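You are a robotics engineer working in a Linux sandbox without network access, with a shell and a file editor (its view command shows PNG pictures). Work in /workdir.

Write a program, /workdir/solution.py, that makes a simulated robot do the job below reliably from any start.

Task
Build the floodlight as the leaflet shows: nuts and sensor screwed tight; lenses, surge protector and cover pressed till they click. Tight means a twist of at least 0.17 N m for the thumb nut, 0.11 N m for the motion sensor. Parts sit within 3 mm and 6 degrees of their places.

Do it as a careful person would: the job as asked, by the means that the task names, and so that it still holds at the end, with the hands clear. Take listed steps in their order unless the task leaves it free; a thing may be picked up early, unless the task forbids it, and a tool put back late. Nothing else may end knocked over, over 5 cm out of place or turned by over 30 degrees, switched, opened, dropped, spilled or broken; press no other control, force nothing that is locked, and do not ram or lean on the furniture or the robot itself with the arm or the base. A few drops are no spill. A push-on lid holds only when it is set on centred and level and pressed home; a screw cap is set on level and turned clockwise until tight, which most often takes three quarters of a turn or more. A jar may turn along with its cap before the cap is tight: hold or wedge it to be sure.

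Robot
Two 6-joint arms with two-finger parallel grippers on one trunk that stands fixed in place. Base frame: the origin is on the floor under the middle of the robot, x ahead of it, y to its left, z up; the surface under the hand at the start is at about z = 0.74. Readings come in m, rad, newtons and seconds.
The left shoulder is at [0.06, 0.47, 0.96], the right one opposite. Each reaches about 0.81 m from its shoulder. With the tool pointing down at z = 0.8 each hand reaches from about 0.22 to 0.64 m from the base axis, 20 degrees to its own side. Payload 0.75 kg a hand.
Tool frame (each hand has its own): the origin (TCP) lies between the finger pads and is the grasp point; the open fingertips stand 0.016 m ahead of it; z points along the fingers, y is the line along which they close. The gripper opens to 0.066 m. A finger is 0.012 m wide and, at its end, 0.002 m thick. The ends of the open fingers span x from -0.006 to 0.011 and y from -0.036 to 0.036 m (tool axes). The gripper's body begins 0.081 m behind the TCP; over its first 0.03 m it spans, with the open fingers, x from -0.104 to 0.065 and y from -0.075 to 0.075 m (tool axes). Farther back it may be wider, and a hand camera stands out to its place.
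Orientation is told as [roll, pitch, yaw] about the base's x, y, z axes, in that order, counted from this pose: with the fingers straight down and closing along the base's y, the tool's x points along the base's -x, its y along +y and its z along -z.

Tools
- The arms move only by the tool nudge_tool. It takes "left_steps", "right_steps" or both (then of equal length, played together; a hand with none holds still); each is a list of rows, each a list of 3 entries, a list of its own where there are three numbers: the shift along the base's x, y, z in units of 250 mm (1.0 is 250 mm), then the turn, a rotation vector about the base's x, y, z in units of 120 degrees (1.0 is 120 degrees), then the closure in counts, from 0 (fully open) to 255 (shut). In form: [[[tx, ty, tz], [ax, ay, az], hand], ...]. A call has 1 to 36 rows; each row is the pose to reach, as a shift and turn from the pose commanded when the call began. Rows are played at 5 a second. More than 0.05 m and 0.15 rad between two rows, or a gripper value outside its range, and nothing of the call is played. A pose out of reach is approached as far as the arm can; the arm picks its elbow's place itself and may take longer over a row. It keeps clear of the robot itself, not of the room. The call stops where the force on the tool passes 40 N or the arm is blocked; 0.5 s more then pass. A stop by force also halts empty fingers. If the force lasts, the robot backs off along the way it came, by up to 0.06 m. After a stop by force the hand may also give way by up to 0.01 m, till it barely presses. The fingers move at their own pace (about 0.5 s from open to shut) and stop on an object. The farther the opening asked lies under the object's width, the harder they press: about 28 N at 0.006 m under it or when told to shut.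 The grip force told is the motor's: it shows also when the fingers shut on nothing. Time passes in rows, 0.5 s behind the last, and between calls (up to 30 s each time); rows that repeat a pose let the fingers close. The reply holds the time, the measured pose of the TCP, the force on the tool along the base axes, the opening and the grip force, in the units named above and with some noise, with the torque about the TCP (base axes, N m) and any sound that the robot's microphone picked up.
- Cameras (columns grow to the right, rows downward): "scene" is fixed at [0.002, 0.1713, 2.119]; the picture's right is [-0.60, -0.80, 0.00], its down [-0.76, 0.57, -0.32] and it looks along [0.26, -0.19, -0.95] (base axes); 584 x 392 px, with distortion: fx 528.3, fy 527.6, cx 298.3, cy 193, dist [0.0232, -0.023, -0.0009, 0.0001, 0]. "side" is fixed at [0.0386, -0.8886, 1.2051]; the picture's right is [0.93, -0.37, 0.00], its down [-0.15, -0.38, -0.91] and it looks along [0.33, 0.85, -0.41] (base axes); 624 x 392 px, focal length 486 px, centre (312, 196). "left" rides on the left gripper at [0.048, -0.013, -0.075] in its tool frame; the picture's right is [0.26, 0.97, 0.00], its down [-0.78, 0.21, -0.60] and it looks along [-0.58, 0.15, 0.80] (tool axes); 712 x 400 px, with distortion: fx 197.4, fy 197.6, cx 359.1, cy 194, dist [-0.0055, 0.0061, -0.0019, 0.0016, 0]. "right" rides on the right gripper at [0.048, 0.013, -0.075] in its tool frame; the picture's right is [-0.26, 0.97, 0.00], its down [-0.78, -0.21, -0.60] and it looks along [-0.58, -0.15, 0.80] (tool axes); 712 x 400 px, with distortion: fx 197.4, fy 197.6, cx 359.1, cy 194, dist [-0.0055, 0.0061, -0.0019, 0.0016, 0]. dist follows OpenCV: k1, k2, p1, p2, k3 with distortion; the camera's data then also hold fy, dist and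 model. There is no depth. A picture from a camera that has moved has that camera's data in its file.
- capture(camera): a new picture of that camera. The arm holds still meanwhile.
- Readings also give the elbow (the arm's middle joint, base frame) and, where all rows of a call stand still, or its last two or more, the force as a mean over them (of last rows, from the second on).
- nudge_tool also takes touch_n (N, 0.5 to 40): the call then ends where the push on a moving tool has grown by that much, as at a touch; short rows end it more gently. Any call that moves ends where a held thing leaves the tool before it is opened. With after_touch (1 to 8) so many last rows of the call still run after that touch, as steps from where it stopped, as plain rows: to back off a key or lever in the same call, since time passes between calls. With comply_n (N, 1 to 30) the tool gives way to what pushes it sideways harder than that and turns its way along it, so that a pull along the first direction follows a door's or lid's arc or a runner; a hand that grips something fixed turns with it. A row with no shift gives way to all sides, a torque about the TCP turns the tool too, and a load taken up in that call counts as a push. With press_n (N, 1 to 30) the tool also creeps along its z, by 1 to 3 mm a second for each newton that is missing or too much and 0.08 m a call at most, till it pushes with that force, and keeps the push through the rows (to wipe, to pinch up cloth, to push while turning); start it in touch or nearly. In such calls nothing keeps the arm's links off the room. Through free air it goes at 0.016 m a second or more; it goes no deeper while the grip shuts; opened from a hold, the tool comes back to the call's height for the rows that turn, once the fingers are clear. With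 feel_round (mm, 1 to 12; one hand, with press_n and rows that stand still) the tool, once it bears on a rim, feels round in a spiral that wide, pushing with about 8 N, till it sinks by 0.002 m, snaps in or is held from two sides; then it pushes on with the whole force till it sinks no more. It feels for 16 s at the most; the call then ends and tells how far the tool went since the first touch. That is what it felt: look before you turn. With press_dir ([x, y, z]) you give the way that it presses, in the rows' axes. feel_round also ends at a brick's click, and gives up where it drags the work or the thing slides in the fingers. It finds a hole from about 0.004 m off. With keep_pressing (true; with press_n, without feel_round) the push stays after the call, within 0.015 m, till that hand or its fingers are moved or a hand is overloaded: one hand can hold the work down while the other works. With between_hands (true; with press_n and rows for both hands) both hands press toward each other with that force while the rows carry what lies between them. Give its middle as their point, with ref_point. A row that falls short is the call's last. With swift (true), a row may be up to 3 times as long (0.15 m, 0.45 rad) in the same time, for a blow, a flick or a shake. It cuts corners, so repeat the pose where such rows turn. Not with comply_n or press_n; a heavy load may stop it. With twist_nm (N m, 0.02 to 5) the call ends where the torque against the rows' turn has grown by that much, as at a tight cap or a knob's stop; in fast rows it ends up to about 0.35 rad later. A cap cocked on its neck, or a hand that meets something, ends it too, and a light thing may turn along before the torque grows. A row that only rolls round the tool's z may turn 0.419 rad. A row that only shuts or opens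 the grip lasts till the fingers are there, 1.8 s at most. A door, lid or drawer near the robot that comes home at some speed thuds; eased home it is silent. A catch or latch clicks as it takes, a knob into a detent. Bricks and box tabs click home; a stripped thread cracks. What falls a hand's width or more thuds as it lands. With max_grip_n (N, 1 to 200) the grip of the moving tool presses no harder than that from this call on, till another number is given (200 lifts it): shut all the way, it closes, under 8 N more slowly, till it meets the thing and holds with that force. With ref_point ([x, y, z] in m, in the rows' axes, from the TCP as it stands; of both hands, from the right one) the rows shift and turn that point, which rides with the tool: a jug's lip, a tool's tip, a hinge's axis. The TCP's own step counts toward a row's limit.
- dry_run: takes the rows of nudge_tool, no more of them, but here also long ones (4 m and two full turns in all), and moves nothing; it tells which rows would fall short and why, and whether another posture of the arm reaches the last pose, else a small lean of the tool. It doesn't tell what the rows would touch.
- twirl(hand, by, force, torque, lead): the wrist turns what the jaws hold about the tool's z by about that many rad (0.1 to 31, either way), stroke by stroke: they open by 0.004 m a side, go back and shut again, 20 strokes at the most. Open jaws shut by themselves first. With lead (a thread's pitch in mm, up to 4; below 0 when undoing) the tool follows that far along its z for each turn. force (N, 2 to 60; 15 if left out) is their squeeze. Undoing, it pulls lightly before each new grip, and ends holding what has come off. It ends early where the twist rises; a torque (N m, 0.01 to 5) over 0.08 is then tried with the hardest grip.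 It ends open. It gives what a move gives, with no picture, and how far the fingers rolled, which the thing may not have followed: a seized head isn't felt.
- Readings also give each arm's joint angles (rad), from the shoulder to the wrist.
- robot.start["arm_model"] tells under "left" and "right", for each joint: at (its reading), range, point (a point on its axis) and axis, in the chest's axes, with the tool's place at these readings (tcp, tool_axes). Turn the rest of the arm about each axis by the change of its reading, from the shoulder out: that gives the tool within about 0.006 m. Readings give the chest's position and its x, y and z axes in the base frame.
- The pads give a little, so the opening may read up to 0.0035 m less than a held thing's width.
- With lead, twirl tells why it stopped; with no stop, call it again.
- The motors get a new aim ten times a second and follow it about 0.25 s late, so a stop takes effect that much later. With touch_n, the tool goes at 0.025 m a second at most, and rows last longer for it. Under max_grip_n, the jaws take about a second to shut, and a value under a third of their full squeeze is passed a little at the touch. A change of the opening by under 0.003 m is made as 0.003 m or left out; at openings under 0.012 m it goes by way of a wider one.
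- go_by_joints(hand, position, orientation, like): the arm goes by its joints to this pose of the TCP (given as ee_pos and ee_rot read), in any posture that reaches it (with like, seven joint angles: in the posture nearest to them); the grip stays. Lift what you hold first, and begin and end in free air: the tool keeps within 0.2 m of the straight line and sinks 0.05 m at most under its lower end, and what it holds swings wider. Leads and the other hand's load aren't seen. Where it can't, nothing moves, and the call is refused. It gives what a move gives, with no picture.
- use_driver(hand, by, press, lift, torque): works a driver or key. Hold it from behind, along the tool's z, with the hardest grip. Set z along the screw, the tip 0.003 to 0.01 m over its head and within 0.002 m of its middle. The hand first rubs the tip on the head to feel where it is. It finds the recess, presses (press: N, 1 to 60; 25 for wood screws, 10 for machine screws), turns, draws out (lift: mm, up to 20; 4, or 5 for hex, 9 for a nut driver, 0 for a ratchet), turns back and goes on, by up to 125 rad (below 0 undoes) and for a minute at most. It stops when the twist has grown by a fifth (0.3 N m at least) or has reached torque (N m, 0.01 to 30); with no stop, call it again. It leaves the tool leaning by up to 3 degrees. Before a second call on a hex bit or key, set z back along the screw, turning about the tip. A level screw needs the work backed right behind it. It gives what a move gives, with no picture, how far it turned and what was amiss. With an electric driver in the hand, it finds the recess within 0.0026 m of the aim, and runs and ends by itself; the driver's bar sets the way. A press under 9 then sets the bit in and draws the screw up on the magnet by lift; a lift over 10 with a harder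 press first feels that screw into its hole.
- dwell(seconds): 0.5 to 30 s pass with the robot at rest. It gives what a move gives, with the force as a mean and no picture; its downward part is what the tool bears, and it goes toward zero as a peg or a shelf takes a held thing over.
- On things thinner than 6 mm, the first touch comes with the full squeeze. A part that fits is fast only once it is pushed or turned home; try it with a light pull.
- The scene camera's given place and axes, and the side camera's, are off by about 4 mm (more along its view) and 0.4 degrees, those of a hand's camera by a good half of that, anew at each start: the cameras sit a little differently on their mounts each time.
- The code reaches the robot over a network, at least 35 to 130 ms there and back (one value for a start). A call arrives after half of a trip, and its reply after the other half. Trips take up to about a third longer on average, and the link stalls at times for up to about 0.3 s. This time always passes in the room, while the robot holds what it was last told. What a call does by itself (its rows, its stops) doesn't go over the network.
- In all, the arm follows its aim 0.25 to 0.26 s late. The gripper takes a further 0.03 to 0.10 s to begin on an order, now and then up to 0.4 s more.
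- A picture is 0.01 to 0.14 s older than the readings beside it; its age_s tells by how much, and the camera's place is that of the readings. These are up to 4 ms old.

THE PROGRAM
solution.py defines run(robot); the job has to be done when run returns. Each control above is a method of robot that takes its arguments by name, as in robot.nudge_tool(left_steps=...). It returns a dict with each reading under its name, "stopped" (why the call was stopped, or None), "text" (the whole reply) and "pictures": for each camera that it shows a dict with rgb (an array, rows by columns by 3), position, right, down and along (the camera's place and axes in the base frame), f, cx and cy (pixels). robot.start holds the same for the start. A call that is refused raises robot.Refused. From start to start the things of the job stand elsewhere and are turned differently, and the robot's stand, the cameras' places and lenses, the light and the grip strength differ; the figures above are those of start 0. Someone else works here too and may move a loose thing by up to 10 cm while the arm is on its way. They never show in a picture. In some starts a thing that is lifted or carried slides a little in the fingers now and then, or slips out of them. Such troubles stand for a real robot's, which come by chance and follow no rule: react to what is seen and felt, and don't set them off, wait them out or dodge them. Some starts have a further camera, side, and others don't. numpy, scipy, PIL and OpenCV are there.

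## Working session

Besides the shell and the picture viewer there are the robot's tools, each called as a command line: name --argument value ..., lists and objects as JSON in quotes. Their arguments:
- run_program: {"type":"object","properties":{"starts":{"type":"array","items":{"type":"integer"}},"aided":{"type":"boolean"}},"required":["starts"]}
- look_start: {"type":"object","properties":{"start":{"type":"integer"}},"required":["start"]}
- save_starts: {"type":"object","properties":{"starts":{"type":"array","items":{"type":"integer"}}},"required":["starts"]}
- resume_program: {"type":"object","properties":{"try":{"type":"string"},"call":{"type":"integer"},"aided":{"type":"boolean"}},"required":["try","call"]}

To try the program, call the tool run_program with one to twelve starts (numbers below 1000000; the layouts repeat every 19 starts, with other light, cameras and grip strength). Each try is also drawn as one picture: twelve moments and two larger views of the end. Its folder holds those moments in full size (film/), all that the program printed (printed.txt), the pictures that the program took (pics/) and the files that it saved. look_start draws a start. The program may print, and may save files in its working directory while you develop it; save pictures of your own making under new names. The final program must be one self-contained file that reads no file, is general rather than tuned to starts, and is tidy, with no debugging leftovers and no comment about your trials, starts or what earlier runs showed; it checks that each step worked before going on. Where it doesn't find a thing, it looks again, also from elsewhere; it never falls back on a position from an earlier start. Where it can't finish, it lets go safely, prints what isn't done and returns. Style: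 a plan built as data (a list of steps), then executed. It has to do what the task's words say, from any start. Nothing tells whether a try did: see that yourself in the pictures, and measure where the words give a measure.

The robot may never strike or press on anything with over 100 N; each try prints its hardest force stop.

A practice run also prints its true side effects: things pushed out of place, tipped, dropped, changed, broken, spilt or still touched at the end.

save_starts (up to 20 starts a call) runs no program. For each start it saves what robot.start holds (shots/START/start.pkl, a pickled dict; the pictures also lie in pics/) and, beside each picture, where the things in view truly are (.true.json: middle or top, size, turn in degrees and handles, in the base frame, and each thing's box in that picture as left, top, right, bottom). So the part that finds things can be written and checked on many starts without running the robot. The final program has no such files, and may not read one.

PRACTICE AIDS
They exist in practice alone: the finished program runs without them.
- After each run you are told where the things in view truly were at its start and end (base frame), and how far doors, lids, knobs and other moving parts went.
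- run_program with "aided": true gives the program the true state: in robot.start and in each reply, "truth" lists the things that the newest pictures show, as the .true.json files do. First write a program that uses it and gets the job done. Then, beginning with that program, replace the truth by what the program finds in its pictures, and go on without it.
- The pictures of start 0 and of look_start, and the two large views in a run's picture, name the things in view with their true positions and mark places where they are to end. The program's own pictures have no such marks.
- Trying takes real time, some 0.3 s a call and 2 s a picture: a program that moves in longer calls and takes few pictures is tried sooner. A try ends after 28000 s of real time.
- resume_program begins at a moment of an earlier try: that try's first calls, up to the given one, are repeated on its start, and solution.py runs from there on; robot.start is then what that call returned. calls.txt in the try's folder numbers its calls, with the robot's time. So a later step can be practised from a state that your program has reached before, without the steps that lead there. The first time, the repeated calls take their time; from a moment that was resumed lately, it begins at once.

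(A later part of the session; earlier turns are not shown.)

run_program --starts '[0,2,4,5,6,12,13,14,15,16,17,18]' --aided true

```text
start 0: the program ran to its end; ended at 1134 s after 738 calls; force stops 0; side effects: none; picture: runs/027_start0/film.png
truly, at the start (base frame, m): diode board middle [0.392, 0.252, 0.757], turned 0.0 degrees; lens plate middle [0.392, 0.328, 0.759], turned 0.0 degrees; lamp driver middle [0.348, -0.447, 0.751], turned 45.0 degrees; thumb nut middle [0.241, 0.001, 0.746], turned -111.0 degrees; thumb nut middle [0.553, 0.067, 0.746], turned -136.0 degrees; frosted lens middle [0.288, 0.159, 0.749], turned 27.0 degrees; frosted lens middle [0.382, -0.37, 0.749], turned 159.0 degrees; frosted lens middle [0.253, -0.408, 0.749], turned 67.0 degrees; frosted lens middle [0.257, -0.066, 0.749], turned 4.0 degrees; frosted lens middle [0.431, -0.465, 0.749], turned -112.0 degrees; surge protector middle [0.591, -0.383, 0.752], turned -111.0 degrees; gear cover middle [0.347, -0.283, 0.755], turned 158.0 degrees; motion sensor middle [0.638, -0.2, 0.755], turned 79.0 degrees; floodlight body middle [0.422, -0.001, 0.766], turned -90.0 degrees; leaflet middle [0.712, 0.074, 0.873], turned -91.0 degrees
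truly, at the end (base frame, m): diode board middle [0.38, -0.011, 0.774], turned -90.0 degrees; lens plate middle [0.381, -0.012, 0.779], turned -89.0 degrees; lamp driver middle [0.454, 0.058, 0.774], turned 91.0 degrees; thumb nut middle [0.381, -0.099, 0.788], turned 109.0 degrees; thumb nut middle [0.379, 0.077, 0.788], turned -155.0 degrees; frosted lens middle [0.38, 0.048, 0.785], turned -2.0 degrees; frosted lens middle [0.381, -0.012, 0.785], turned -141.0 degrees; frosted lens middle [0.381, -0.042, 0.785], turned 143.0 degrees; frosted lens middle [0.38, 0.018, 0.785], turned -24.0 degrees; frosted lens middle [0.381, -0.072, 0.785], turned -22.0 degrees; surge protector middle [0.455, -0.004, 0.775], turned 1.0 degrees; gear cover middle [0.454, 0.038, 0.778], turned -89.0 degrees; motion sensor middle [0.456, -0.082, 0.786], turned 110.0 degrees; open polybag middle [0.413, 0.96, 0.779]
Trouble: the lamp driver doesn't sit right
Trouble: the lamp driver doesn't sit right
Trouble: the lamp driver doesn't sit right
Trouble: the lamp driver isn't in the fingers
The floodlight is built.
calls 738 clock 1133.8

start 2: the program ran to its end; ended at 1034 s after 682 calls; force stops 0; side effects: none; picture: runs/027_start2/film.png
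truly, at the start (base frame, m): diode board middle [0.395, 0.357, 0.757], turned 0.0 degrees; lens plate middle [0.392, 0.428, 0.759], turned 0.0 degrees; lamp driver middle [0.435, -0.123, 0.751], turned -19.0 degrees; thumb nut middle [0.274, -0.043, 0.746], turned -2.0 degrees; thumb nut middle [0.225, -0.084, 0.746], turned -168.0 degrees; frosted lens middle [0.524, -0.135, 0.749], turned 159.0 degrees; frosted lens middle [0.266, 0.074, 0.749], turned -7.0 degrees; frosted lens middle [0.239, 0.133, 0.749], turned -146.0 degrees; frosted lens middle [0.274, -0.153, 0.749], turned -96.0 degrees; frosted lens middle [0.407, -0.189, 0.749], turned -26.0 degrees; surge protector middle [0.383, -0.298, 0.752], turned 173.0 degrees; gear cover middle [0.608, -0.235, 0.755], turned -95.0 degrees; motion sensor middle [0.35, -0.174, 0.755], turned -38.0 degrees; floodlight body middle [0.422, 0.099, 0.766], turned -90.0 degrees; leaflet middle [0.703, 0.143, 0.873], turned -95.0 degrees
truly, at the end (base frame, m): diode board middle [0.382, 0.091, 0.774], turned -90.0 degrees; lens plate middle [0.383, 0.089, 0.779], turned -90.0 degrees; lamp driver middle [0.457, 0.159, 0.774], turned 90.0 degrees; thumb nut middle [0.382, 0.178, 0.788], turned -7.0 degrees; thumb nut middle [0.383, 0.002, 0.788], turned 68.0 degrees; frosted lens middle [0.383, 0.089, 0.785], turned 174.0 degrees; frosted lens middle [0.383, 0.119, 0.785], turned -20.0 degrees; frosted lens middle [0.383, 0.149, 0.785], turned 124.0 degrees; frosted lens middle [0.383, 0.059, 0.785], turned -79.0 degrees; frosted lens middle [0.384, 0.029, 0.785], turned 5.0 degrees; surge protector middle [0.457, 0.097, 0.775], turned -89.0 degrees; gear cover middle [0.457, 0.139, 0.778], turned -89.0 degrees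; motion sensor middle [0.458, 0.019, 0.786], turned 8.0 degrees
Trouble: the lens sits askew in the fingers
The floodlight is built.
calls 682 clock 1033.8

start 4: the program ran to its end; ended at 990 s after 688 calls; force stops 0; side effects: none; picture: runs/027_start4/film.png
truly, at the start (base frame, m): diode board middle [0.392, 0.352, 0.757], turned 0.0 degrees; lens plate middle [0.389, 0.415, 0.759], turned 0.0 degrees; lamp driver middle [0.34, -0.334, 0.751], turned 167.0 degrees; thumb nut middle [0.268, 0.205, 0.746], turned -18.0 degrees; thumb nut middle [0.463, 0.297, 0.746], turned 33.0 degrees; frosted lens middle [0.565, 0.114, 0.749], turned 130.0 degrees; frosted lens middle [0.285, -0.033, 0.749], turned 59.0 degrees; frosted lens middle [0.272, -0.375, 0.749], turned 100.0 degrees; frosted lens middle [0.277, 0.104, 0.749], turned 61.0 degrees; frosted lens middle [0.226, 0.111, 0.749], turned -19.0 degrees; surge protector middle [0.228, -0.029, 0.752], turned -15.0 degrees; gear cover middle [0.43, -0.177, 0.755], turned -87.0 degrees; motion sensor middle [0.414, -0.323, 0.755], turned -106.0 degrees; floodlight body middle [0.422, 0.099, 0.766], turned -90.0 degrees; leaflet middle [0.735, 0.144, 0.873], turned -87.0 degrees
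truly, at the end (base frame, m): diode board middle [0.384, 0.091, 0.774], turned -90.0 degrees; lens plate middle [0.385, 0.09, 0.779], turned -90.0 degrees; lamp driver middle [0.46, 0.158, 0.774], turned -90.0 degrees; thumb nut middle [0.385, 0.002, 0.788], turned -49.0 degrees; thumb nut middle [0.385, 0.178, 0.788], turned 10.0 degrees; frosted lens middle [0.385, 0.15, 0.785], turned 70.0 degrees; frosted lens middle [0.385, 0.06, 0.785], turned 59.0 degrees; frosted lens middle [0.385, 0.03, 0.785], turned 143.0 degrees; frosted lens middle [0.385, 0.09, 0.785], turned 30.0 degrees; frosted lens middle [0.385, 0.12, 0.785], turned 86.0 degrees; surge protector middle [0.46, 0.096, 0.775], turned -180.0 degrees; gear cover middle [0.46, 0.139, 0.778], turned -90.0 degrees; motion sensor middle [0.46, 0.018, 0.786], turned -60.0 degrees
Trouble: the lens isn't where it was seen
The floodlight is built.
calls 688 clock 989.5

start 5: the program ran to its end; ended at 1104 s after 730 calls; force stops 0; side effects: none; picture: runs/027_start5/film.png
truly, at the start (base frame, m): diode board middle [0.392, 0.302, 0.757], turned 0.0 degrees; lens plate middle [0.392, 0.378, 0.759], turned 0.0 degrees; lamp driver middle [0.433, -0.215, 0.751], turned 5.0 degrees; thumb nut middle [0.254, 0.284, 0.746], turned -168.0 degrees; thumb nut middle [0.297, -0.192, 0.746], turned 12.0 degrees; frosted lens middle [0.292, -0.012, 0.749], turned 48.0 degrees; frosted lens middle [0.348, -0.231, 0.749], turned -67.0 degrees; frosted lens middle [0.241, -0.092, 0.749], turned 168.0 degrees; frosted lens middle [0.519, -0.25, 0.749], turned -64.0 degrees; frosted lens middle [0.419, -0.13, 0.749], turned 0.0 degrees; surge protector middle [0.506, -0.307, 0.752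], turned 105.0 degrees; gear cover middle [0.392, -0.346, 0.755], turned -77.0 degrees; motion sensor middle [0.262, -0.329, 0.755], turned -133.0 degrees; floodlight body middle [0.422, 0.049, 0.766], turned -90.0 degrees; leaflet middle [0.689, 0.148, 0.873], turned -102.0 degrees
truly, at the end (base frame, m): diode board middle [0.381, 0.04, 0.774], turned -91.0 degrees; lens plate middle [0.382, 0.04, 0.779], turned -91.0 degrees; lamp driver middle [0.456, 0.107, 0.774], turned 89.0 degrees; thumb nut middle [0.382, 0.128, 0.788], turned 169.0 degrees; thumb nut middle [0.38, -0.048, 0.788], turned 4.0 degrees; frosted lens middle [0.382, 0.07, 0.785], turned 48.0 degrees; frosted lens middle [0.381, 0.01, 0.785], turned -34.0 degrees; frosted lens middle [0.382, 0.1, 0.785], turned -163.0 degrees; frosted lens middle [0.381, -0.02, 0.785], turned -5.0 degrees; frosted lens middle [0.382, 0.04, 0.785], turned 37.0 degrees; surge protector middle [0.456, 0.045, 0.775], turned 89.0 degrees; gear cover middle [0.457, 0.088, 0.778], turned -90.0 degrees; motion sensor middle [0.455, -0.033, 0.786], turned -52.0 degrees
Trouble: the lens plate doesn't sit right
Trouble: the lens hasn't clicked home
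Trouble: the right arm has stopped in row 6 (right hand): the held thing left the tool; the commanded pose is now the measured one
The floodlight is built.
calls 730 clock 1104.2

start 6: the program ran to its end; ended at 876 s after 618 calls; force stops 0; side effects: none; picture: runs/027_start6/film.png
truly, at the start (base frame, m): diode board middle [0.342, 0.152, 0.757], turned 0.0 degrees; lens plate middle [0.342, 0.228, 0.759], turned 0.0 degrees; lamp driver middle [0.379, -0.382, 0.751], turned 125.0 degrees; thumb nut middle [0.248, -0.259, 0.746], turned -7.0 degrees; thumb nut middle [0.227, -0.049, 0.746], turned 172.0 degrees; frosted lens middle [0.516, -0.166, 0.749], turned 149.0 degrees; frosted lens middle [0.447, 0.094, 0.749], turned 156.0 degrees; frosted lens middle [0.209, -0.311, 0.749], turned 98.0 degrees; frosted lens middle [0.205, -0.252, 0.749], turned -175.0 degrees; frosted lens middle [0.485, -0.216, 0.749], turned -97.0 degrees; surge protector middle [0.311, -0.289, 0.752], turned 40.0 degrees; gear cover middle [0.533, -0.348, 0.755], turned -121.0 degrees; motion sensor middle [0.231, -0.43, 0.755], turned 132.0 degrees; floodlight body middle [0.372, -0.101, 0.766], turned -90.0 degrees; leaflet middle [0.666, -0.054, 0.873], turned -88.0 degrees
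truly, at the end (base frame, m): diode board middle [0.334, -0.112, 0.774], turned -90.0 degrees; lens plate middle [0.333, -0.111, 0.779], turned -90.0 degrees; lamp driver middle [0.408, -0.043, 0.774], turned -90.0 degrees; thumb nut middle [0.333, -0.199, 0.788], turned 19.0 degrees; thumb nut middle [0.333, -0.023, 0.788], turned 29.0 degrees; frosted lens middle [0.333, -0.081, 0.785], turned 179.0 degrees; frosted lens middle [0.333, -0.051, 0.785], turned 111.0 degrees; frosted lens middle [0.333, -0.171, 0.785], turned -172.0 degrees; frosted lens middle [0.333, -0.141, 0.785], turned -100.0 degrees; frosted lens middle [0.333, -0.111, 0.785], turned -37.0 degrees; surge protector middle [0.408, -0.105, 0.775], turned 90.0 degrees; gear cover middle [0.408, -0.063, 0.778], turned -90.0 degrees; motion sensor middle [0.408, -0.183, 0.786], turned 167.0 degrees
The floodlight is built.
calls 618 clock 875.6

start 12: the program ran to its end; ended at 920 s after 631 calls; force stops 0; side effects: none; picture: runs/027_start12/film.png
truly, at the start (base frame, m): diode board middle [0.342, 0.202, 0.757], turned 0.0 degrees; lens plate middle [0.34, 0.269, 0.759], turned 4.0 degrees; lamp driver middle [0.534, -0.103, 0.751], turned 7.0 degrees; thumb nut middle [0.248, 0.033, 0.746], turned 36.0 degrees; thumb nut middle [0.209, 0.097, 0.746], turned 82.0 degrees; frosted lens middle [0.228, -0.238, 0.749], turned 132.0 degrees; frosted lens middle [0.53, -0.016, 0.749], turned 154.0 degrees; frosted lens middle [0.262, -0.362, 0.749], turned -145.0 degrees; frosted lens middle [0.443, -0.305, 0.749], turned -38.0 degrees; frosted lens middle [0.283, -0.485, 0.749], turned -138.0 degrees; surge protector middle [0.342, -0.329, 0.752], turned 171.0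 degrees; gear cover middle [0.413, -0.419, 0.755], turned 93.0 degrees; motion sensor middle [0.538, -0.281, 0.755], turned -60.0 degrees; floodlight body middle [0.372, -0.051, 0.766], turned -90.0 degrees; leaflet middle [0.697, -0.072, 0.873], turned -91.0 degrees
truly, at the end (base frame, m): diode board middle [0.332, -0.059, 0.774], turned -91.0 degrees; lens plate middle [0.332, -0.059, 0.779], turned -91.0 degrees; lamp driver middle [0.408, 0.007, 0.774], turned 89.0 degrees; thumb nut middle [0.33, -0.147, 0.788], turned -78.0 degrees; thumb nut middle [0.333, 0.029, 0.788], turned -180.0 degrees; frosted lens middle [0.333, -0.029, 0.785], turned 56.0 degrees; frosted lens middle [0.333, 0.001, 0.785], turned 33.0 degrees; frosted lens middle [0.331, -0.089, 0.785], turned -86.0 degrees; frosted lens middle [0.332, -0.059, 0.785], turned 21.0 degrees; frosted lens middle [0.331, -0.119, 0.785], turned -51.0 degrees; surge protector middle [0.407, -0.055, 0.775], turned -91.0 degrees; gear cover middle [0.408, -0.012, 0.778], turned 89.0 degrees; motion sensor middle [0.406, -0.133, 0.786], turned -135.0 degrees; open polybag middle [0.362, 0.91, 0.779]
Trouble: the right arm has stopped in row 5 (right hand): the held thing left the tool; the commanded pose is now the measured one
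The floodlight is built.
calls 631 clock 920.1

start 13: the program ran to its end; ended at 1009 s after 682 calls; force stops 0; side effects: none; picture: runs/027_start13/film.png
truly, at the start (base frame, m): diode board middle [0.392, 0.252, 0.757], turned 0.0 degrees; lens plate middle [0.392, 0.328, 0.759], turned 0.0 degrees; lamp driver middle [0.261, -0.177, 0.751], turned 61.0 degrees; thumb nut middle [0.423, 0.195, 0.746], turned 34.0 degrees; thumb nut middle [0.493, -0.211, 0.746], turned -79.0 degrees; frosted lens middle [0.258, -0.041, 0.749], turned 178.0 degrees; frosted lens middle [0.286, 0.005, 0.749], turned 56.0 degrees; frosted lens middle [0.573, 0.02, 0.749], turned 83.0 degrees; frosted lens middle [0.281, -0.282, 0.749], turned -125.0 degrees; frosted lens middle [0.353, -0.223, 0.749], turned -21.0 degrees; surge protector middle [0.273, -0.428, 0.752], turned -112.0 degrees; gear cover middle [0.475, -0.382, 0.755], turned 30.0 degrees; motion sensor middle [0.513, -0.292, 0.755], turned -170.0 degrees; floodlight body middle [0.422, -0.001, 0.766], turned -90.0 degrees
truly, at the end (base frame, m): diode board middle [0.382, -0.011, 0.774], turned -91.0 degrees; lens plate middle [0.383, -0.012, 0.779], turned -91.0 degrees; lamp driver middle [0.458, 0.055, 0.774], turned 89.0 degrees; thumb nut middle [0.384, 0.077, 0.788], turned -121.0 degrees; thumb nut middle [0.381, -0.099, 0.788], turned -83.0 degrees; frosted lens middle [0.383, -0.012, 0.785], turned -124.0 degrees; frosted lens middle [0.383, 0.018, 0.785], turned 40.0 degrees; frosted lens middle [0.384, 0.048, 0.785], turned 19.0 degrees; frosted lens middle [0.381, -0.072, 0.785], turned -81.0 degrees; frosted lens middle [0.382, -0.042, 0.785], turned 23.0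 degrees; surge protector middle [0.457, -0.007, 0.775], turned -1.0 degrees; gear cover middle [0.458, 0.036, 0.778], turned 89.0 degrees; motion sensor middle [0.456, -0.085, 0.786], turned -137.0 degrees
Trouble: the surge protector doesn't go in
The floodlight is built.
calls 682 clock 1008.7

start 14: the program ran to its end; ended at 1047 s after 725 calls; force stops 0; side effects: none; picture: runs/027_start14/film.png
truly, at the start (base frame, m): diode board middle [0.392, 0.302, 0.757], turned 0.0 degrees; lens plate middle [0.392, 0.378, 0.759], turned 0.0 degrees; lamp driver middle [0.475, -0.429, 0.751], turned -160.0 degrees; thumb nut middle [0.24, -0.037, 0.746], turned 91.0 degrees; thumb nut middle [0.447, -0.213, 0.746], turned 147.0 degrees; frosted lens middle [0.379, -0.27, 0.749], turned -162.0 degrees; frosted lens middle [0.25, 0.217, 0.749], turned 24.0 degrees; frosted lens middle [0.551, -0.028, 0.749], turned -178.0 degrees; frosted lens middle [0.315, -0.257, 0.749], turned 74.0 degrees; frosted lens middle [0.303, -0.069, 0.749], turned 96.0 degrees; surge protector middle [0.296, -0.204, 0.752], turned 76.0 degrees; gear cover middle [0.377, -0.374, 0.755], turned -92.0 degrees; motion sensor middle [0.614, -0.207, 0.755], turned 170.0 degrees; floodlight body middle [0.422, 0.049, 0.766], turned -90.0 degrees; leaflet middle [0.7, 0.107, 0.873], turned -90.0 degrees
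truly, at the end (base frame, m): diode board middle [0.382, 0.041, 0.774], turned -90.0 degrees; lens plate middle [0.381, 0.042, 0.779], turned -90.0 degrees; lamp driver middle [0.457, 0.109, 0.774], turned -90.0 degrees; thumb nut middle [0.382, 0.129, 0.788], turned 175.0 degrees; thumb nut middle [0.382, -0.047, 0.788], turned 142.0 degrees; frosted lens middle [0.381, -0.018, 0.785], turned -102.0 degrees; frosted lens middle [0.381, 0.102, 0.785], turned -19.0 degrees; frosted lens middle [0.381, 0.072, 0.785], turned -148.0 degrees; frosted lens middle [0.381, 0.012, 0.785], turned 104.0 degrees; frosted lens middle [0.381, 0.042, 0.785], turned 81.0 degrees; surge protector middle [0.457, 0.047, 0.775], turned 0.0 degrees; gear cover middle [0.457, 0.089, 0.778], turned -90.0 degrees; motion sensor middle [0.457, -0.031, 0.786], turned -176.0 degrees
Trouble: the lens isn't where it was seen
The floodlight is built.
calls 725 clock 1047.2

start 15: the program ran to its end; ended at 392 s after 225 calls; force stops 1, the hardest at 40 N; side effects: none; picture: runs/027_start15/film.png
truly, at the start (base frame, m): diode board middle [0.395, 0.358, 0.757], turned 4.0 degrees; lens plate middle [0.392, 0.428, 0.759], turned 0.0 degrees; lamp driver middle [0.562, -0.097, 0.751], turned -136.0 degrees; thumb nut middle [0.264, 0.297, 0.746], turned 90.0 degrees; thumb nut middle [0.253, 0.181, 0.746], turned 78.0 degrees; frosted lens middle [0.272, 0.047, 0.749], turned -103.0 degrees; frosted lens middle [0.298, 0.202, 0.749], turned -176.0 degrees; frosted lens middle [0.287, -0.195, 0.749], turned 9.0 degrees; frosted lens middle [0.334, -0.387, 0.749], turned 31.0 degrees; frosted lens middle [0.257, -0.268, 0.749], turned -67.0 degrees;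 surge protector middle [0.462, -0.154, 0.752], turned 97.0 degrees; gear cover middle [0.458, -0.279, 0.755], turned 71.0 degrees; motion sensor middle [0.4, -0.16, 0.755], turned -131.0 degrees; floodlight body middle [0.422, 0.099, 0.766], turned -90.0 degrees; leaflet middle [0.741, -0.005, 0.873], turned -97.0 degrees
truly, at the end (base frame, m): diode board middle [0.408, 0.138, 0.774], turned -93.0 degrees; lens plate middle [0.4, 0.139, 0.787], turned -87.0 degrees; lamp driver middle [0.562, -0.097, 0.751], turned -136.0 degrees; thumb nut middle [0.264, 0.297, 0.746], turned 90.0 degrees; thumb nut middle [0.253, 0.181, 0.746], turned 78.0 degrees; frosted lens middle [0.272, 0.047, 0.749], turned -103.0 degrees; frosted lens middle [0.298, 0.202, 0.749], turned -176.0 degrees; frosted lens middle [0.287, -0.195, 0.749], turned 9.0 degrees; frosted lens middle [0.334, -0.387, 0.749], turned 31.0 degrees; frosted lens middle [0.257, -0.268, 0.749], turned -67.0 degrees; surge protector middle [0.462, -0.154, 0.752], turned 97.0 degrees; gear cover middle [0.458, -0.279, 0.755], turned 71.0 degrees; motion sensor middle [0.4, -0.16, 0.755], turned -131.0 degrees
Trouble: the left arm has stopped in row 10 (left hand): the held thing left the tool; the commanded pose is now the measured one
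Trouble: the lens plate doesn't sit right
Trouble: the lens plate isn't in the fingers
Trouble: the lens plate doesn't sit right
Trouble: the lens plate isn't in the fingers
Trouble: the body isn't seen
Trouble: the left arm has stopped in row 9 (left hand): the force on the tool passed its limit at 40 N (the readings are from after the stop); the commanded pose is now the measured one
Trouble: the left arm has stopped in row 1 (left hand): the held thing left the tool; the commanded pose is now the measured one
Trouble: the lens plate isn't where it was seen
Trouble: the lens plate isn't where it was seen
Trouble: the lens plate isn't where it was seen
Trouble: the lens plate isn't where it was seen
Not done: lens plate, thumb nut, thumb nut, lens, lens, lens, lens, lens, surge protector, lamp driver, gear cover, motion sensor
calls 225 clock 391.7

start 16: the program ran to its end; ended at 906 s after 600 calls; force stops 0; side effects: none; picture: runs/027_start16/film.png
truly, at the start (base frame, m): diode board middle [0.392, 0.202, 0.757], turned 0.0 degrees; lens plate middle [0.392, 0.278, 0.759], turned 0.0 degrees; lamp driver middle [0.33, -0.336, 0.751], turned -30.0 degrees; thumb nut middle [0.238, -0.004, 0.746], turned -59.0 degrees; thumb nut middle [0.243, 0.084, 0.746], turned -31.0 degrees; frosted lens middle [0.242, -0.103, 0.749], turned -107.0 degrees; frosted lens middle [0.231, -0.188, 0.749], turned 54.0 degrees; frosted lens middle [0.613, -0.379, 0.749], turned 149.0 degrees; frosted lens middle [0.306, -0.031, 0.749], turned 113.0 degrees; frosted lens middle [0.483, -0.354, 0.749], turned 93.0 degrees; surge protector middle [0.253, -0.366, 0.752], turned -103.0 degrees; gear cover middle [0.559, -0.275, 0.755], turned -167.0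 degrees; motion sensor middle [0.425, -0.276, 0.755], turned -40.0 degrees; floodlight body middle [0.422, -0.051, 0.766], turned -90.0 degrees; leaflet middle [0.761, -0.064, 0.873], turned -87.0 degrees
truly, at the end (base frame, m): diode board middle [0.382, -0.06, 0.774], turned -91.0 degrees; lens plate middle [0.382, -0.061, 0.779], turned -91.0 degrees; lamp driver middle [0.458, 0.006, 0.774], turned 89.0 degrees; thumb nut middle [0.381, -0.149, 0.788], turned 162.0 degrees; thumb nut middle [0.383, 0.027, 0.788], turned 49.0 degrees; frosted lens middle [0.382, -0.031, 0.785], turned 131.0 degrees; frosted lens middle [0.382, -0.061, 0.785], turned -22.0 degrees; frosted lens middle [0.381, -0.121, 0.785], turned -137.0 degrees; frosted lens middle [0.382, -0.001, 0.785], turned 143.0 degrees; frosted lens middle [0.381, -0.091, 0.785], turned 168.0 degrees; surge protector middle [0.457, -0.056, 0.775], turned -1.0 degrees; gear cover middle [0.458, -0.013, 0.778], turned -91.0 degrees; motion sensor middle [0.456, -0.134, 0.786], turned -26.0 degrees; open polybag middle [0.412, 0.91, 0.779]
Trouble: the lens sits askew in the fingers
The floodlight is built.
calls 600 clock 905.9

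start 17: the program ran to its end; ended at 1063 s after 684 calls; force stops 0; side effects: none; picture: runs/027_start17/film.png
truly, at the start (base frame, m): diode board middle [0.392, 0.252, 0.757], turned 0.0 degrees; lens plate middle [0.395, 0.32, 0.759], turned -5.0 degrees; lamp driver middle [0.474, -0.37, 0.751], turned -28.0 degrees; thumb nut middle [0.266, 0.179, 0.746], turned 75.0 degrees; thumb nut middle [0.287, -0.225, 0.746], turned -115.0 degrees; frosted lens middle [0.571, -0.189, 0.749], turned 47.0 degrees; frosted lens middle [0.242, 0.05, 0.749], turned -93.0 degrees; frosted lens middle [0.312, -0.04, 0.749], turned 60.0 degrees; frosted lens middle [0.286, -0.346, 0.749], turned 70.0 degrees; frosted lens middle [0.609, -0.239, 0.749], turned -2.0 degrees; surge protector middle [0.241, -0.08, 0.752], turned 53.0 degrees; gear cover middle [0.437, -0.252, 0.755], turned 79.0 degrees; motion sensor middle [0.348, -0.221, 0.755], turned -78.0 degrees; floodlight body middle [0.422, -0.001, 0.766], turned -90.0 degrees; leaflet middle [0.7, 0.056, 0.873], turned -88.0 degrees
truly, at the end (base frame, m): diode board middle [0.381, -0.008, 0.774], turned -90.0 degrees; lens plate middle [0.382, -0.009, 0.779], turned -90.0 degrees; lamp driver middle [0.456, 0.058, 0.774], turned 90.0 degrees; thumb nut middle [0.382, 0.079, 0.788], turned 54.0 degrees; thumb nut middle [0.381, -0.097, 0.788], turned -135.0 degrees; frosted lens middle [0.382, -0.009, 0.785], turned 152.0 degrees; frosted lens middle [0.383, 0.051, 0.785], turned -33.0 degrees; frosted lens middle [0.382, 0.021, 0.785], turned 45.0 degrees; frosted lens middle [0.382, -0.069, 0.785], turned 130.0 degrees; frosted lens middle [0.382, -0.039, 0.785], turned 74.0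 degrees; surge protector middle [0.457, -0.003, 0.775], turned 0.0 degrees; gear cover middle [0.457, 0.039, 0.778], turned 90.0 degrees; motion sensor middle [0.456, -0.081, 0.786], turned -75.0 degrees; open polybag middle [0.413, 0.96, 0.779]
Trouble: the lamp driver doesn't sit right
The floodlight is built.
calls 684 clock 1062.5

start 18: the program ran to its end; ended at 1129 s after 763 calls; force stops 0; side effects: none; picture: runs/027_start18/film.png
truly, at the start (base frame, m): diode board middle [0.392, 0.352, 0.757], turned 0.0 degrees; lens plate middle [0.392, 0.428, 0.759], turned 0.0 degrees; lamp driver middle [0.385, -0.189, 0.751], turned 97.0 degrees; thumb nut middle [0.568, 0.111, 0.746], turned 148.0 degrees; thumb nut middle [0.236, 0.254, 0.746], turned 103.0 degrees; frosted lens middle [0.273, 0.009, 0.749], turned 125.0 degrees; frosted lens middle [0.567, -0.044, 0.749], turned -71.0 degrees; frosted lens middle [0.239, -0.093, 0.749], turned 176.0 degrees; frosted lens middle [0.267, -0.159, 0.749], turned 151.0 degrees; frosted lens middle [0.554, -0.099, 0.749], turned -93.0 degrees; surge protector middle [0.419, -0.257, 0.752], turned -115.0 degrees; gear cover middle [0.534, -0.155, 0.755], turned -176.0 degrees; motion sensor middle [0.402, -0.33, 0.755], turned 41.0 degrees; floodlight body middle [0.422, 0.099, 0.766], turned -90.0 degrees; leaflet middle [0.726, 0.124, 0.873], turned -82.0 degrees
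truly, at the end (base frame, m): diode board middle [0.375, 0.096, 0.774], turned -91.0 degrees; lens plate middle [0.376, 0.094, 0.779], turned -91.0 degrees; lamp driver middle [0.452, 0.161, 0.774], turned 89.0 degrees; thumb nut middle [0.373, 0.007, 0.788], turned 96.0 degrees; thumb nut middle [0.378, 0.183, 0.788], turned -163.0 degrees; frosted lens middle [0.377, 0.124, 0.785], turned 109.0 degrees; frosted lens middle [0.376, 0.094, 0.785], turned -11.0 degrees; frosted lens middle [0.378, 0.154, 0.785], turned -141.0 degrees; frosted lens middle [0.375, 0.034, 0.785], turned -150.0 degrees; frosted lens middle [0.376, 0.064, 0.785], turned -110.0 degrees; surge protector middle [0.451, 0.099, 0.775], turned -92.0 degrees; gear cover middle [0.452, 0.142, 0.778], turned -91.0 degrees; motion sensor middle [0.449, 0.021, 0.786], turned 83.0 degrees
Trouble: the left arm has stopped in row 2 (left hand): the held thing left the tool; the commanded pose is now the measured one
Trouble: the lens hasn't clicked home
The floodlight is built.
calls 763 clock 1128.6
```

```bash
cd /workdir && cp -r src src_027 && ./lg 027_start15 1 2 " st  ?\[| mv " | cut -c1-200 | head -120
```

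```text
 49 93.6 STEP 1 lens plate
 51 98.6 fit body 0.65 [0.4 0.1 0. 0. -0. 0. ]
 51 98.6 SURVEY 12 of 12 [] body [427.6 90.4 -0. ] []
 51 98.6 PICK lens plate [396. 432. 756.] left lean 0.00 yaw 0.00 cost 0.09
 53 103.8 fit plate/0 0.73 [3.6 0.2 0.7 0. -0. 0. ]
 53 103.8 found [396.2 428.4 756.7] slant 0 true [1.3 0.3 -0.7 0. 0. ]
 55 106.7 fit plate/0 0.72 [-0.5 0.3 0.1 0. -0. -0. ]
 55 106.7 found [396.5 428.9 756.8] slant 0 true [1. -0.2 -0.8 0. 0. ]
 58 110.2 open (0,) 38.90 33.10
 59 113.4 TEXT nudge_tool ['stopped in row 10 (left hand): the held thing left the tool; the commanded pose is now the measured one']
 60 114.2 TROUBLE the left arm has stopped in row 10 (left hand): the held thing left the tool; the commanded pose is now the measured one
 61 114.9 st 0 [0.2 0. 0.1 -0. ] e [0 15 10 -2 0 2] F [1 -1 -2]
 62 116.3 open (8.0,) 8.10 0.10
 65 120.8 fit body 0.64 [0.4 0. 0. 0. -0. 0. ]
 65 120.8 SURVEY 12 of 12 [] body [427.6 90.4 -0. ] []
 65 120.8 PICK lens plate [397. 333. 751.] left lean 0.00 yaw -27.92 cost 1.86
 67 126.7 fit plate/0 0.77 [4.4 0.4 1. 0.1 -0. 1.3]
 67 126.7 found [395.5 329.3 751.8] slant 7 true [1. 0.4 -11.8 6. -27. ]
 69 128.8 fit plate/0 0.74 [-0.4 0.3 0.1 0.1 0.1 -0. ]
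 69 128.8 found [396. 329.6 751.9] slant 7 true [0.5 0.2 -11.9 6. -27. ]
 74 133.8 open (0,) 38.90 33.30
 76 138.0 fit body 0.76 [0.1 -0.1 0.1 0.2 0.2 0.1]
 76 138.0 fit plate/0 0.84 [0.2 -0.3 0.3 0.2 0.3 0.2]
 76 138.0 held [-0.6 -0.2 16.8] part [-36.8 -1.1 76.5 0.7 -0.8 -179.9] true [-0.4 0.5 -2.5 1. -90. ]
 78 140.0 fit body 0.75 [-0.1 0.1 0.1 0.1 0.4 -0. ]
 78 140.0 fit plate/0 0.87 [0. -0.1 0.1 -0. 0.2 0. ]
 78 140.0 held [-0.6 -0.2 16.7] part [-36.4 -0.4 61.7 0.1 0.4 -179.9] true [0.3 -0.2 -0.7 0. -90. ]
 80 142.1 st 1 [0.2 -0.6 0.1 -0.1] e [2 3 8 0 1 3] F [-4 2 4] z 50.4 true [0.5 0. -1.4 0. -90. ]
 81 142.9 st 1 [0. -0.6 11. -0. ] e [2 3 9 0 1 2] F [-1 0 5] z 45.3 true [0.6 -0. -1.3 0. -90. ]
 82 143.6 st 1 [0.1 -0.5 6.3 -0. ] e [2 0 13 -1 -4 4] F [1 0 5] z 40.6 true [0.5 -0.1 -1.6 0. -90. ]
 83 144.4 st 1 [0.1 -0.6 3. -0. ] e [2 0 12 0 -3 3] F [-3 3 5] z 37.3 true [0.6 0.1 -1.3 0. -90. ]
 84 145.1 st 1 [0.1 -0.6 2.5 -0. ] e [2 -2 12 0 -1 3] F [-2 3 7] z 36.8 true [0.6 0.1 -0.8 0. -90. ]
 85 145.9 st 4 [0.2 -0.7 2.5 -0. ] e [2 -7 8 0 0 3] F [-9 8 10] z 36.8 true [0.5 0.1 -0.8 0. -90. ]
 85 145.9 LEFT 1.21
 86 146.8 st 0 [-0.1 0. -0. -0. ] e [2 15 10 0 -2 3] F [4 -5 0]
 87 148.4 open (46.9,) 46.90 0.00
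 89 150.2 fit body 0.75 [0.2 -0.1 -0.6 -0. 0.2 -0.1]
 89 150.2 fit plate/0 0.85 [0.2 -1. -0.5 0. 3.8 0.1]
 89 150.2 TROUBLE the lens plate doesn't sit right
 90 151.8 st 0 [0.8 -1.4 0.6 0. ] e [-1 21 4 0 4 0] F [3 -4 0]
 91 153.5 open (54.9,) 54.90 0.00
 94 159.4 fit body 0.50 [-0.4 0.2 0. 0. -0. 0.1]
 94 159.4 PICK lens plate [391. 90. 776.] left lean 0.00 yaw 269.93 cost 2.64
 96 163.7 fit plate/0 0.79 [-0.6 1.7 -3.3 0.1 -0. 0.2]
 96 163.7 found [391.4 88.7 772.7] slant 0 true [0.1 1. 3.3 0. -90. ]
 98 165.8 fit plate/0 0.88 [-0.2 -0.7 3.6 0. 0.1 -0. ]
 98 165.8 found [391.6 89.4 776.3] slant 0 true [-0.1 0.3 -0.3 0. -90. ]
 105 172.4 open (0,) 43.00 32.60
 105 172.4 TROUBLE the lens plate isn't in the fingers
 106 173.1 st 0 [-0. 0. -0. -0.] e [2 22 7 -2 1 5] F [4 -6 1]
 107 174.7 open (51.0,) 51.00 0.10
 110 180.8 fit body 0.50 [-0.3 0.2 0. 0. -0. 0.1]
 110 180.8 SURVEY 12 of 12 [] body [427.8 90.3 -0.1] []
 110 180.8 PICK lens plate [390. 91. 789.] left lean 4.00 yaw -89.93 cost 12.27
 112 190.3 fit plate/0 0.72 [2.7 1.1 -12.4 -0.3 -17. 0.1]
 112 190.3 found [391.3 89.8 776.4] slant 3 true [0.2 -0.1 -0.4 0. -90. ]
 112 190.3 PICK lens plate [391. 90. 776.] left lean -4.00 yaw -89.91 cost 3.26
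 114 193.0 fit plate/0 0.77 [-0.5 0.8 -2.7 0.2 -0. 0.1]
 114 193.0 found [391.9 88.9 773.7] slant 3 true [-0.4 0.8 2.3 0. -90. ]
 116 195.0 fit plate/0 0.87 [-0.2 -0.4 2.3 -0. -0.4 -0.1]
 116 195.0 found [392. 89.4 776.1] slant 3 true [-0.4 0.3 -0.1 0. -90. ]
 120 199.1 open (0,) 39.10 33.10
 122 200.9 fit body 0.74 [-2.6 4.3 0.2 0.1 0.2 -0.6]
 122 200.9 fit plate/0 0.82 [0.2 -0.1 0.2 1.4 -0.3 -0.4]
 122 200.9 held [0.9 -0.2 16.7] part [-33. -5.2 75.6 -0.1 -2.4 -179.7] true [-0.6 -0.2 -3.6 2. -90. ]
 124 204.2 fit body 0.76 [-0. 0.1 0.4 0.1 0.3 0. ]
 124 204.2 fit plate/0 0.87 [0. -0.1 0.2 -0.3 -0.2 0.1]
 124 204.2 held [0.9 -0.3 16.5] part [-35.5 -1.2 62.7 -0.9 0.2 -180. ] true [-0.1 -0.2 -1.7 2. -91. ]
 127 207.5 st 1 [-1.7 1.1 -3.6 -0. ] e [-1 9 2 -1 1 0] F [-4 4 3] z 47.0 true [0.8 -0.4 -3. 3. -91. ]
 128 208.2 st 1 [-1.1 0.3 4.9 0. ] e [-1 8 1 0 -3 -1] F [1 -2 4] z 39.5 true [0.2 0.3 -2.5 3. -91. ]
 129 209.0 st 1 [-0.5 0. 2.3 0. ] e [-1 -3 3 -3 0 1] F [-8 8 10] z 36.9 true [0.6 -0.4 -0.9 2. -91. ]
 129 209.0 LEFT 0.78
 130 210.0 st 0 [-0.1 -0.1 0.1 -0. ] e [-1 14 3 -1 -2 0] F [1 0 2]
 131 211.1 open (46.9,) 46.90 0.00
 133 212.8 fit body 0.78 [-0.1 0. 0.3 0.1 0.1 -0.2]
 133 212.8 fit plate/0 0.88 [-0.2 -0.5 -0.8 -0.2 3.4 0.2]
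 133 212.8 TROUBLE the lens plate doesn't sit right
 134 214.2 st 0 [-0.3 -0.4 0.4 -0. ] e [-1 21 12 -3 -1 -2] F [2 -3 -2]
 135 215.5 open (54.9,) 54.90 0.10
 138 221.4 fit body 0.53 [-0.3 -0.1 0. 0. -0. 0.2]
 138 221.4 PICK lens plate [388. 95. 776.] left lean -4.00 yaw 269.15 cost 3.16
 140 225.7 fit plate/0 0.82 [0.2 4.4 -5.6 -0.2 -1.9 0.3]
 140 225.7 found [387.8 90.9 770.4] slant 0 true [0.7 3.8 5.6 0. -91. ]
 142 228.0 fit plate/0 0.86 [-0.5 -3.9 6.2 -0. 0.3 -0. ]
 142 228.0 found [388.3 94.8 776.6] slant 0 true [0.2 -0.1 -0.6 0. -91. ]
 150 235.3 open (0,) 43.00 33.20
 150 235.3 TROUBLE the lens plate isn't in the fingers
 151 236.2 st 0 [0.4 0.5 -0.1 0. ] e [0 22 9 -4 -5 -1] F [3 -3 -1]
 152 237.3 open (51.0,) 51.00 0.10
 155 243.4 fit body 0.51 [-0.3 -0.2 0. 0. -0. 0.2]
 155 243.4 SURVEY 12 of 12 [] body [425. 94.7 -0.9] []
 155 243.4 PICK lens plate [386. 95. 788.] left lean -8.00 yaw -90.00 cost 6.47
 157 252.5 fit plate/0 0.79 [1.2 -1. -12.3 0.4 -16.5 -0.8]
 157 252.5 found [388.7 95.8 776.4] slant 4 true [-0.1 -0.1 -0.4 0. -91. ]
 157 252.5 PICK lens plate [389. 96. 776.] left lean 0.00 yaw 269.19 cost 2.48
 159 254.5 fit plate/0 0.78 [0.2 1.1 -3.5 0.2 -0. 0.2]
 159 254.5 found [388.7 94.7 772.9] slant 4 true [-0.1 1. 3.1 0. -91. ]
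 161 256.6 fit plate/0 0.83 [-0.4 -1.2 3.3 -0.3 -0.4 -0. ]
 161 256.6 found [388.9 95.9 776.2] slant 3 true [-0.4 -0.2 -0.2 0. -91. ]
 166 261.5 open (0,) 39.10 33.20
 168 263.3 fit body 0.39 [-1.2 -3.1 -4.3 -0.5 1.3 -0.7]
 168 263.3 TROUBLE the body isn't seen
 168 263.3 PUT [552. 240. 740.]
 169 267.6 TEXT nudge_tool ['stopped in row 9 (left hand): the force on the tool passed its limit at 40 N (the readings are from after the stop); the commanded pose is now the measured one']
 170 268.4 TROUBLE the left arm has stopped in row 9 (left hand): the force on the tool passed its limit at 40 N (the readings are from after the stop); the commanded pose is now the measured one
 170 268.4 PUT [540. 276. 740.]
 172 275.1 st 1 [4.9 -0.2 32.4 -0.1] e [-3 -7 -4 -1 -1 -4] F [1 -1 14] z 25.4 true [0.6 -1.1 -9.4 6. 0. ]
 173 275.9 st 1 [4.9 -0.2 32.4 0.1] e [-3 -7 -4 -1 -1 -1] F [0 1 13] z 25.4 true [0.6 -1.1 -9.4 6. 0. ]
 173 275.9 LEFT 35.32
 174 276.8 st 0 [-0.7 0.4 0.2 0.3] e [-3 13 -2 -2 -6 5] F [4 -2 2]
 175 278.6 open (46.9,) 46.90 0.00
 178 283.9 fit body 0.08 [1.2 -0.2 0. -0. 0. 0.7]
 178 283.9 fit body 0.73 [-1.2 -2.2 0. 0. -0. 1.7]
 178 283.9 SURVEY 12 of 12 [] body [450.6 137.9 -2.9] []
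 178 283.9 PICK lens plate [544. 288. 756.] left lean 0.00 yaw -10.13 cost 13.90
 180 293.6 fit plate/0 0.63 [-7.5 3.3 -11.7 5.3 17.1 0.6]
 180 293.6 found [546.7 290.3 741.7] slant 4 true [0.9 -0.6 -1.7 0. -11. ]
 180 293.6 PICK lens plate [547. 290. 742.] left lean 8.00 yaw -10.51 cost 23.45
 182 297.5 fit plate/0 0.62 [0.3 0.1 -0.1 0. 0. -0. ]
 182 297.5 found [546.8 290. 741.6] slant 4 true [0.8 -0.3 -1.6 0. -11. ]
```

```bash
cd /workdir && ./lg 027_start15 1 2 " st | mv |open|SURVEY|fit body" | cut -c1-160 | tail -17; python3 dev/pic.py 027_start15 168 182 184 $(./lg 027_start15 1 2 | grep "fit plate" | tail -3 | awk '{print $1}') w=2
```

```text
 202 321.3 fit plate/0 0.78 [-0. 0. -0. 0.1 0.3 -0. ]
 202 321.3 held [-0.9 -0.1 16.8] part [-36.5 -0.7 60.1 -0.1 -0.2 179.9] true [-0.1 0.4 -2.1 2. -93. ]
 204 324.1 TEXT nudge_tool ['stopped in row 1 (left hand): the held thing left the tool; the commanded pose is now the measured one']
 205 324.8 TROUBLE the left arm has stopped in row 1 (left hand): the held thing left the tool; the commanded pose is now the measured one
 210 334.1 PICK lens plate [494. 107. 777.] left lean 0.00 yaw 269.85 cost 5.38
 212 342.8 fit plate/0 0.06 [-20.5 -17.4 2.9 0. 0. -4.6]
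 212 342.8 TROUBLE the lens plate isn't where it was seen
 214 348.2 PICK lens plate [494. 107. 777.] left lean -4.00 yaw 269.85 cost 5.42
 216 356.4 fit plate/0 0.09 [-20.7 -22.8 -0. 0. -0. -3.8]
 216 356.4 TROUBLE the lens plate isn't where it was seen
 218 361.7 PICK lens plate [494. 107. 777.] left lean 0.00 yaw 269.85 cost 6.21
 220 369.9 fit plate/0 0.06 [-20.4 -15.9 3.5 0. -0. -4.5]
 220 369.9 TROUBLE the lens plate isn't where it was seen
 222 375.4 PICK lens plate [440. 52. 773.] left lean -22.00 yaw -89.85 cost 28.05
 224 386.1 fit plate/0 0.38 [30.4 3. -4.6 -1.7 29.6 2.8]
 224 386.1 TROUBLE the lens plate isn't where it was seen
 224 386.1 DONE lens plate true [-8.6 0.6 0. 13. -87. ]
```

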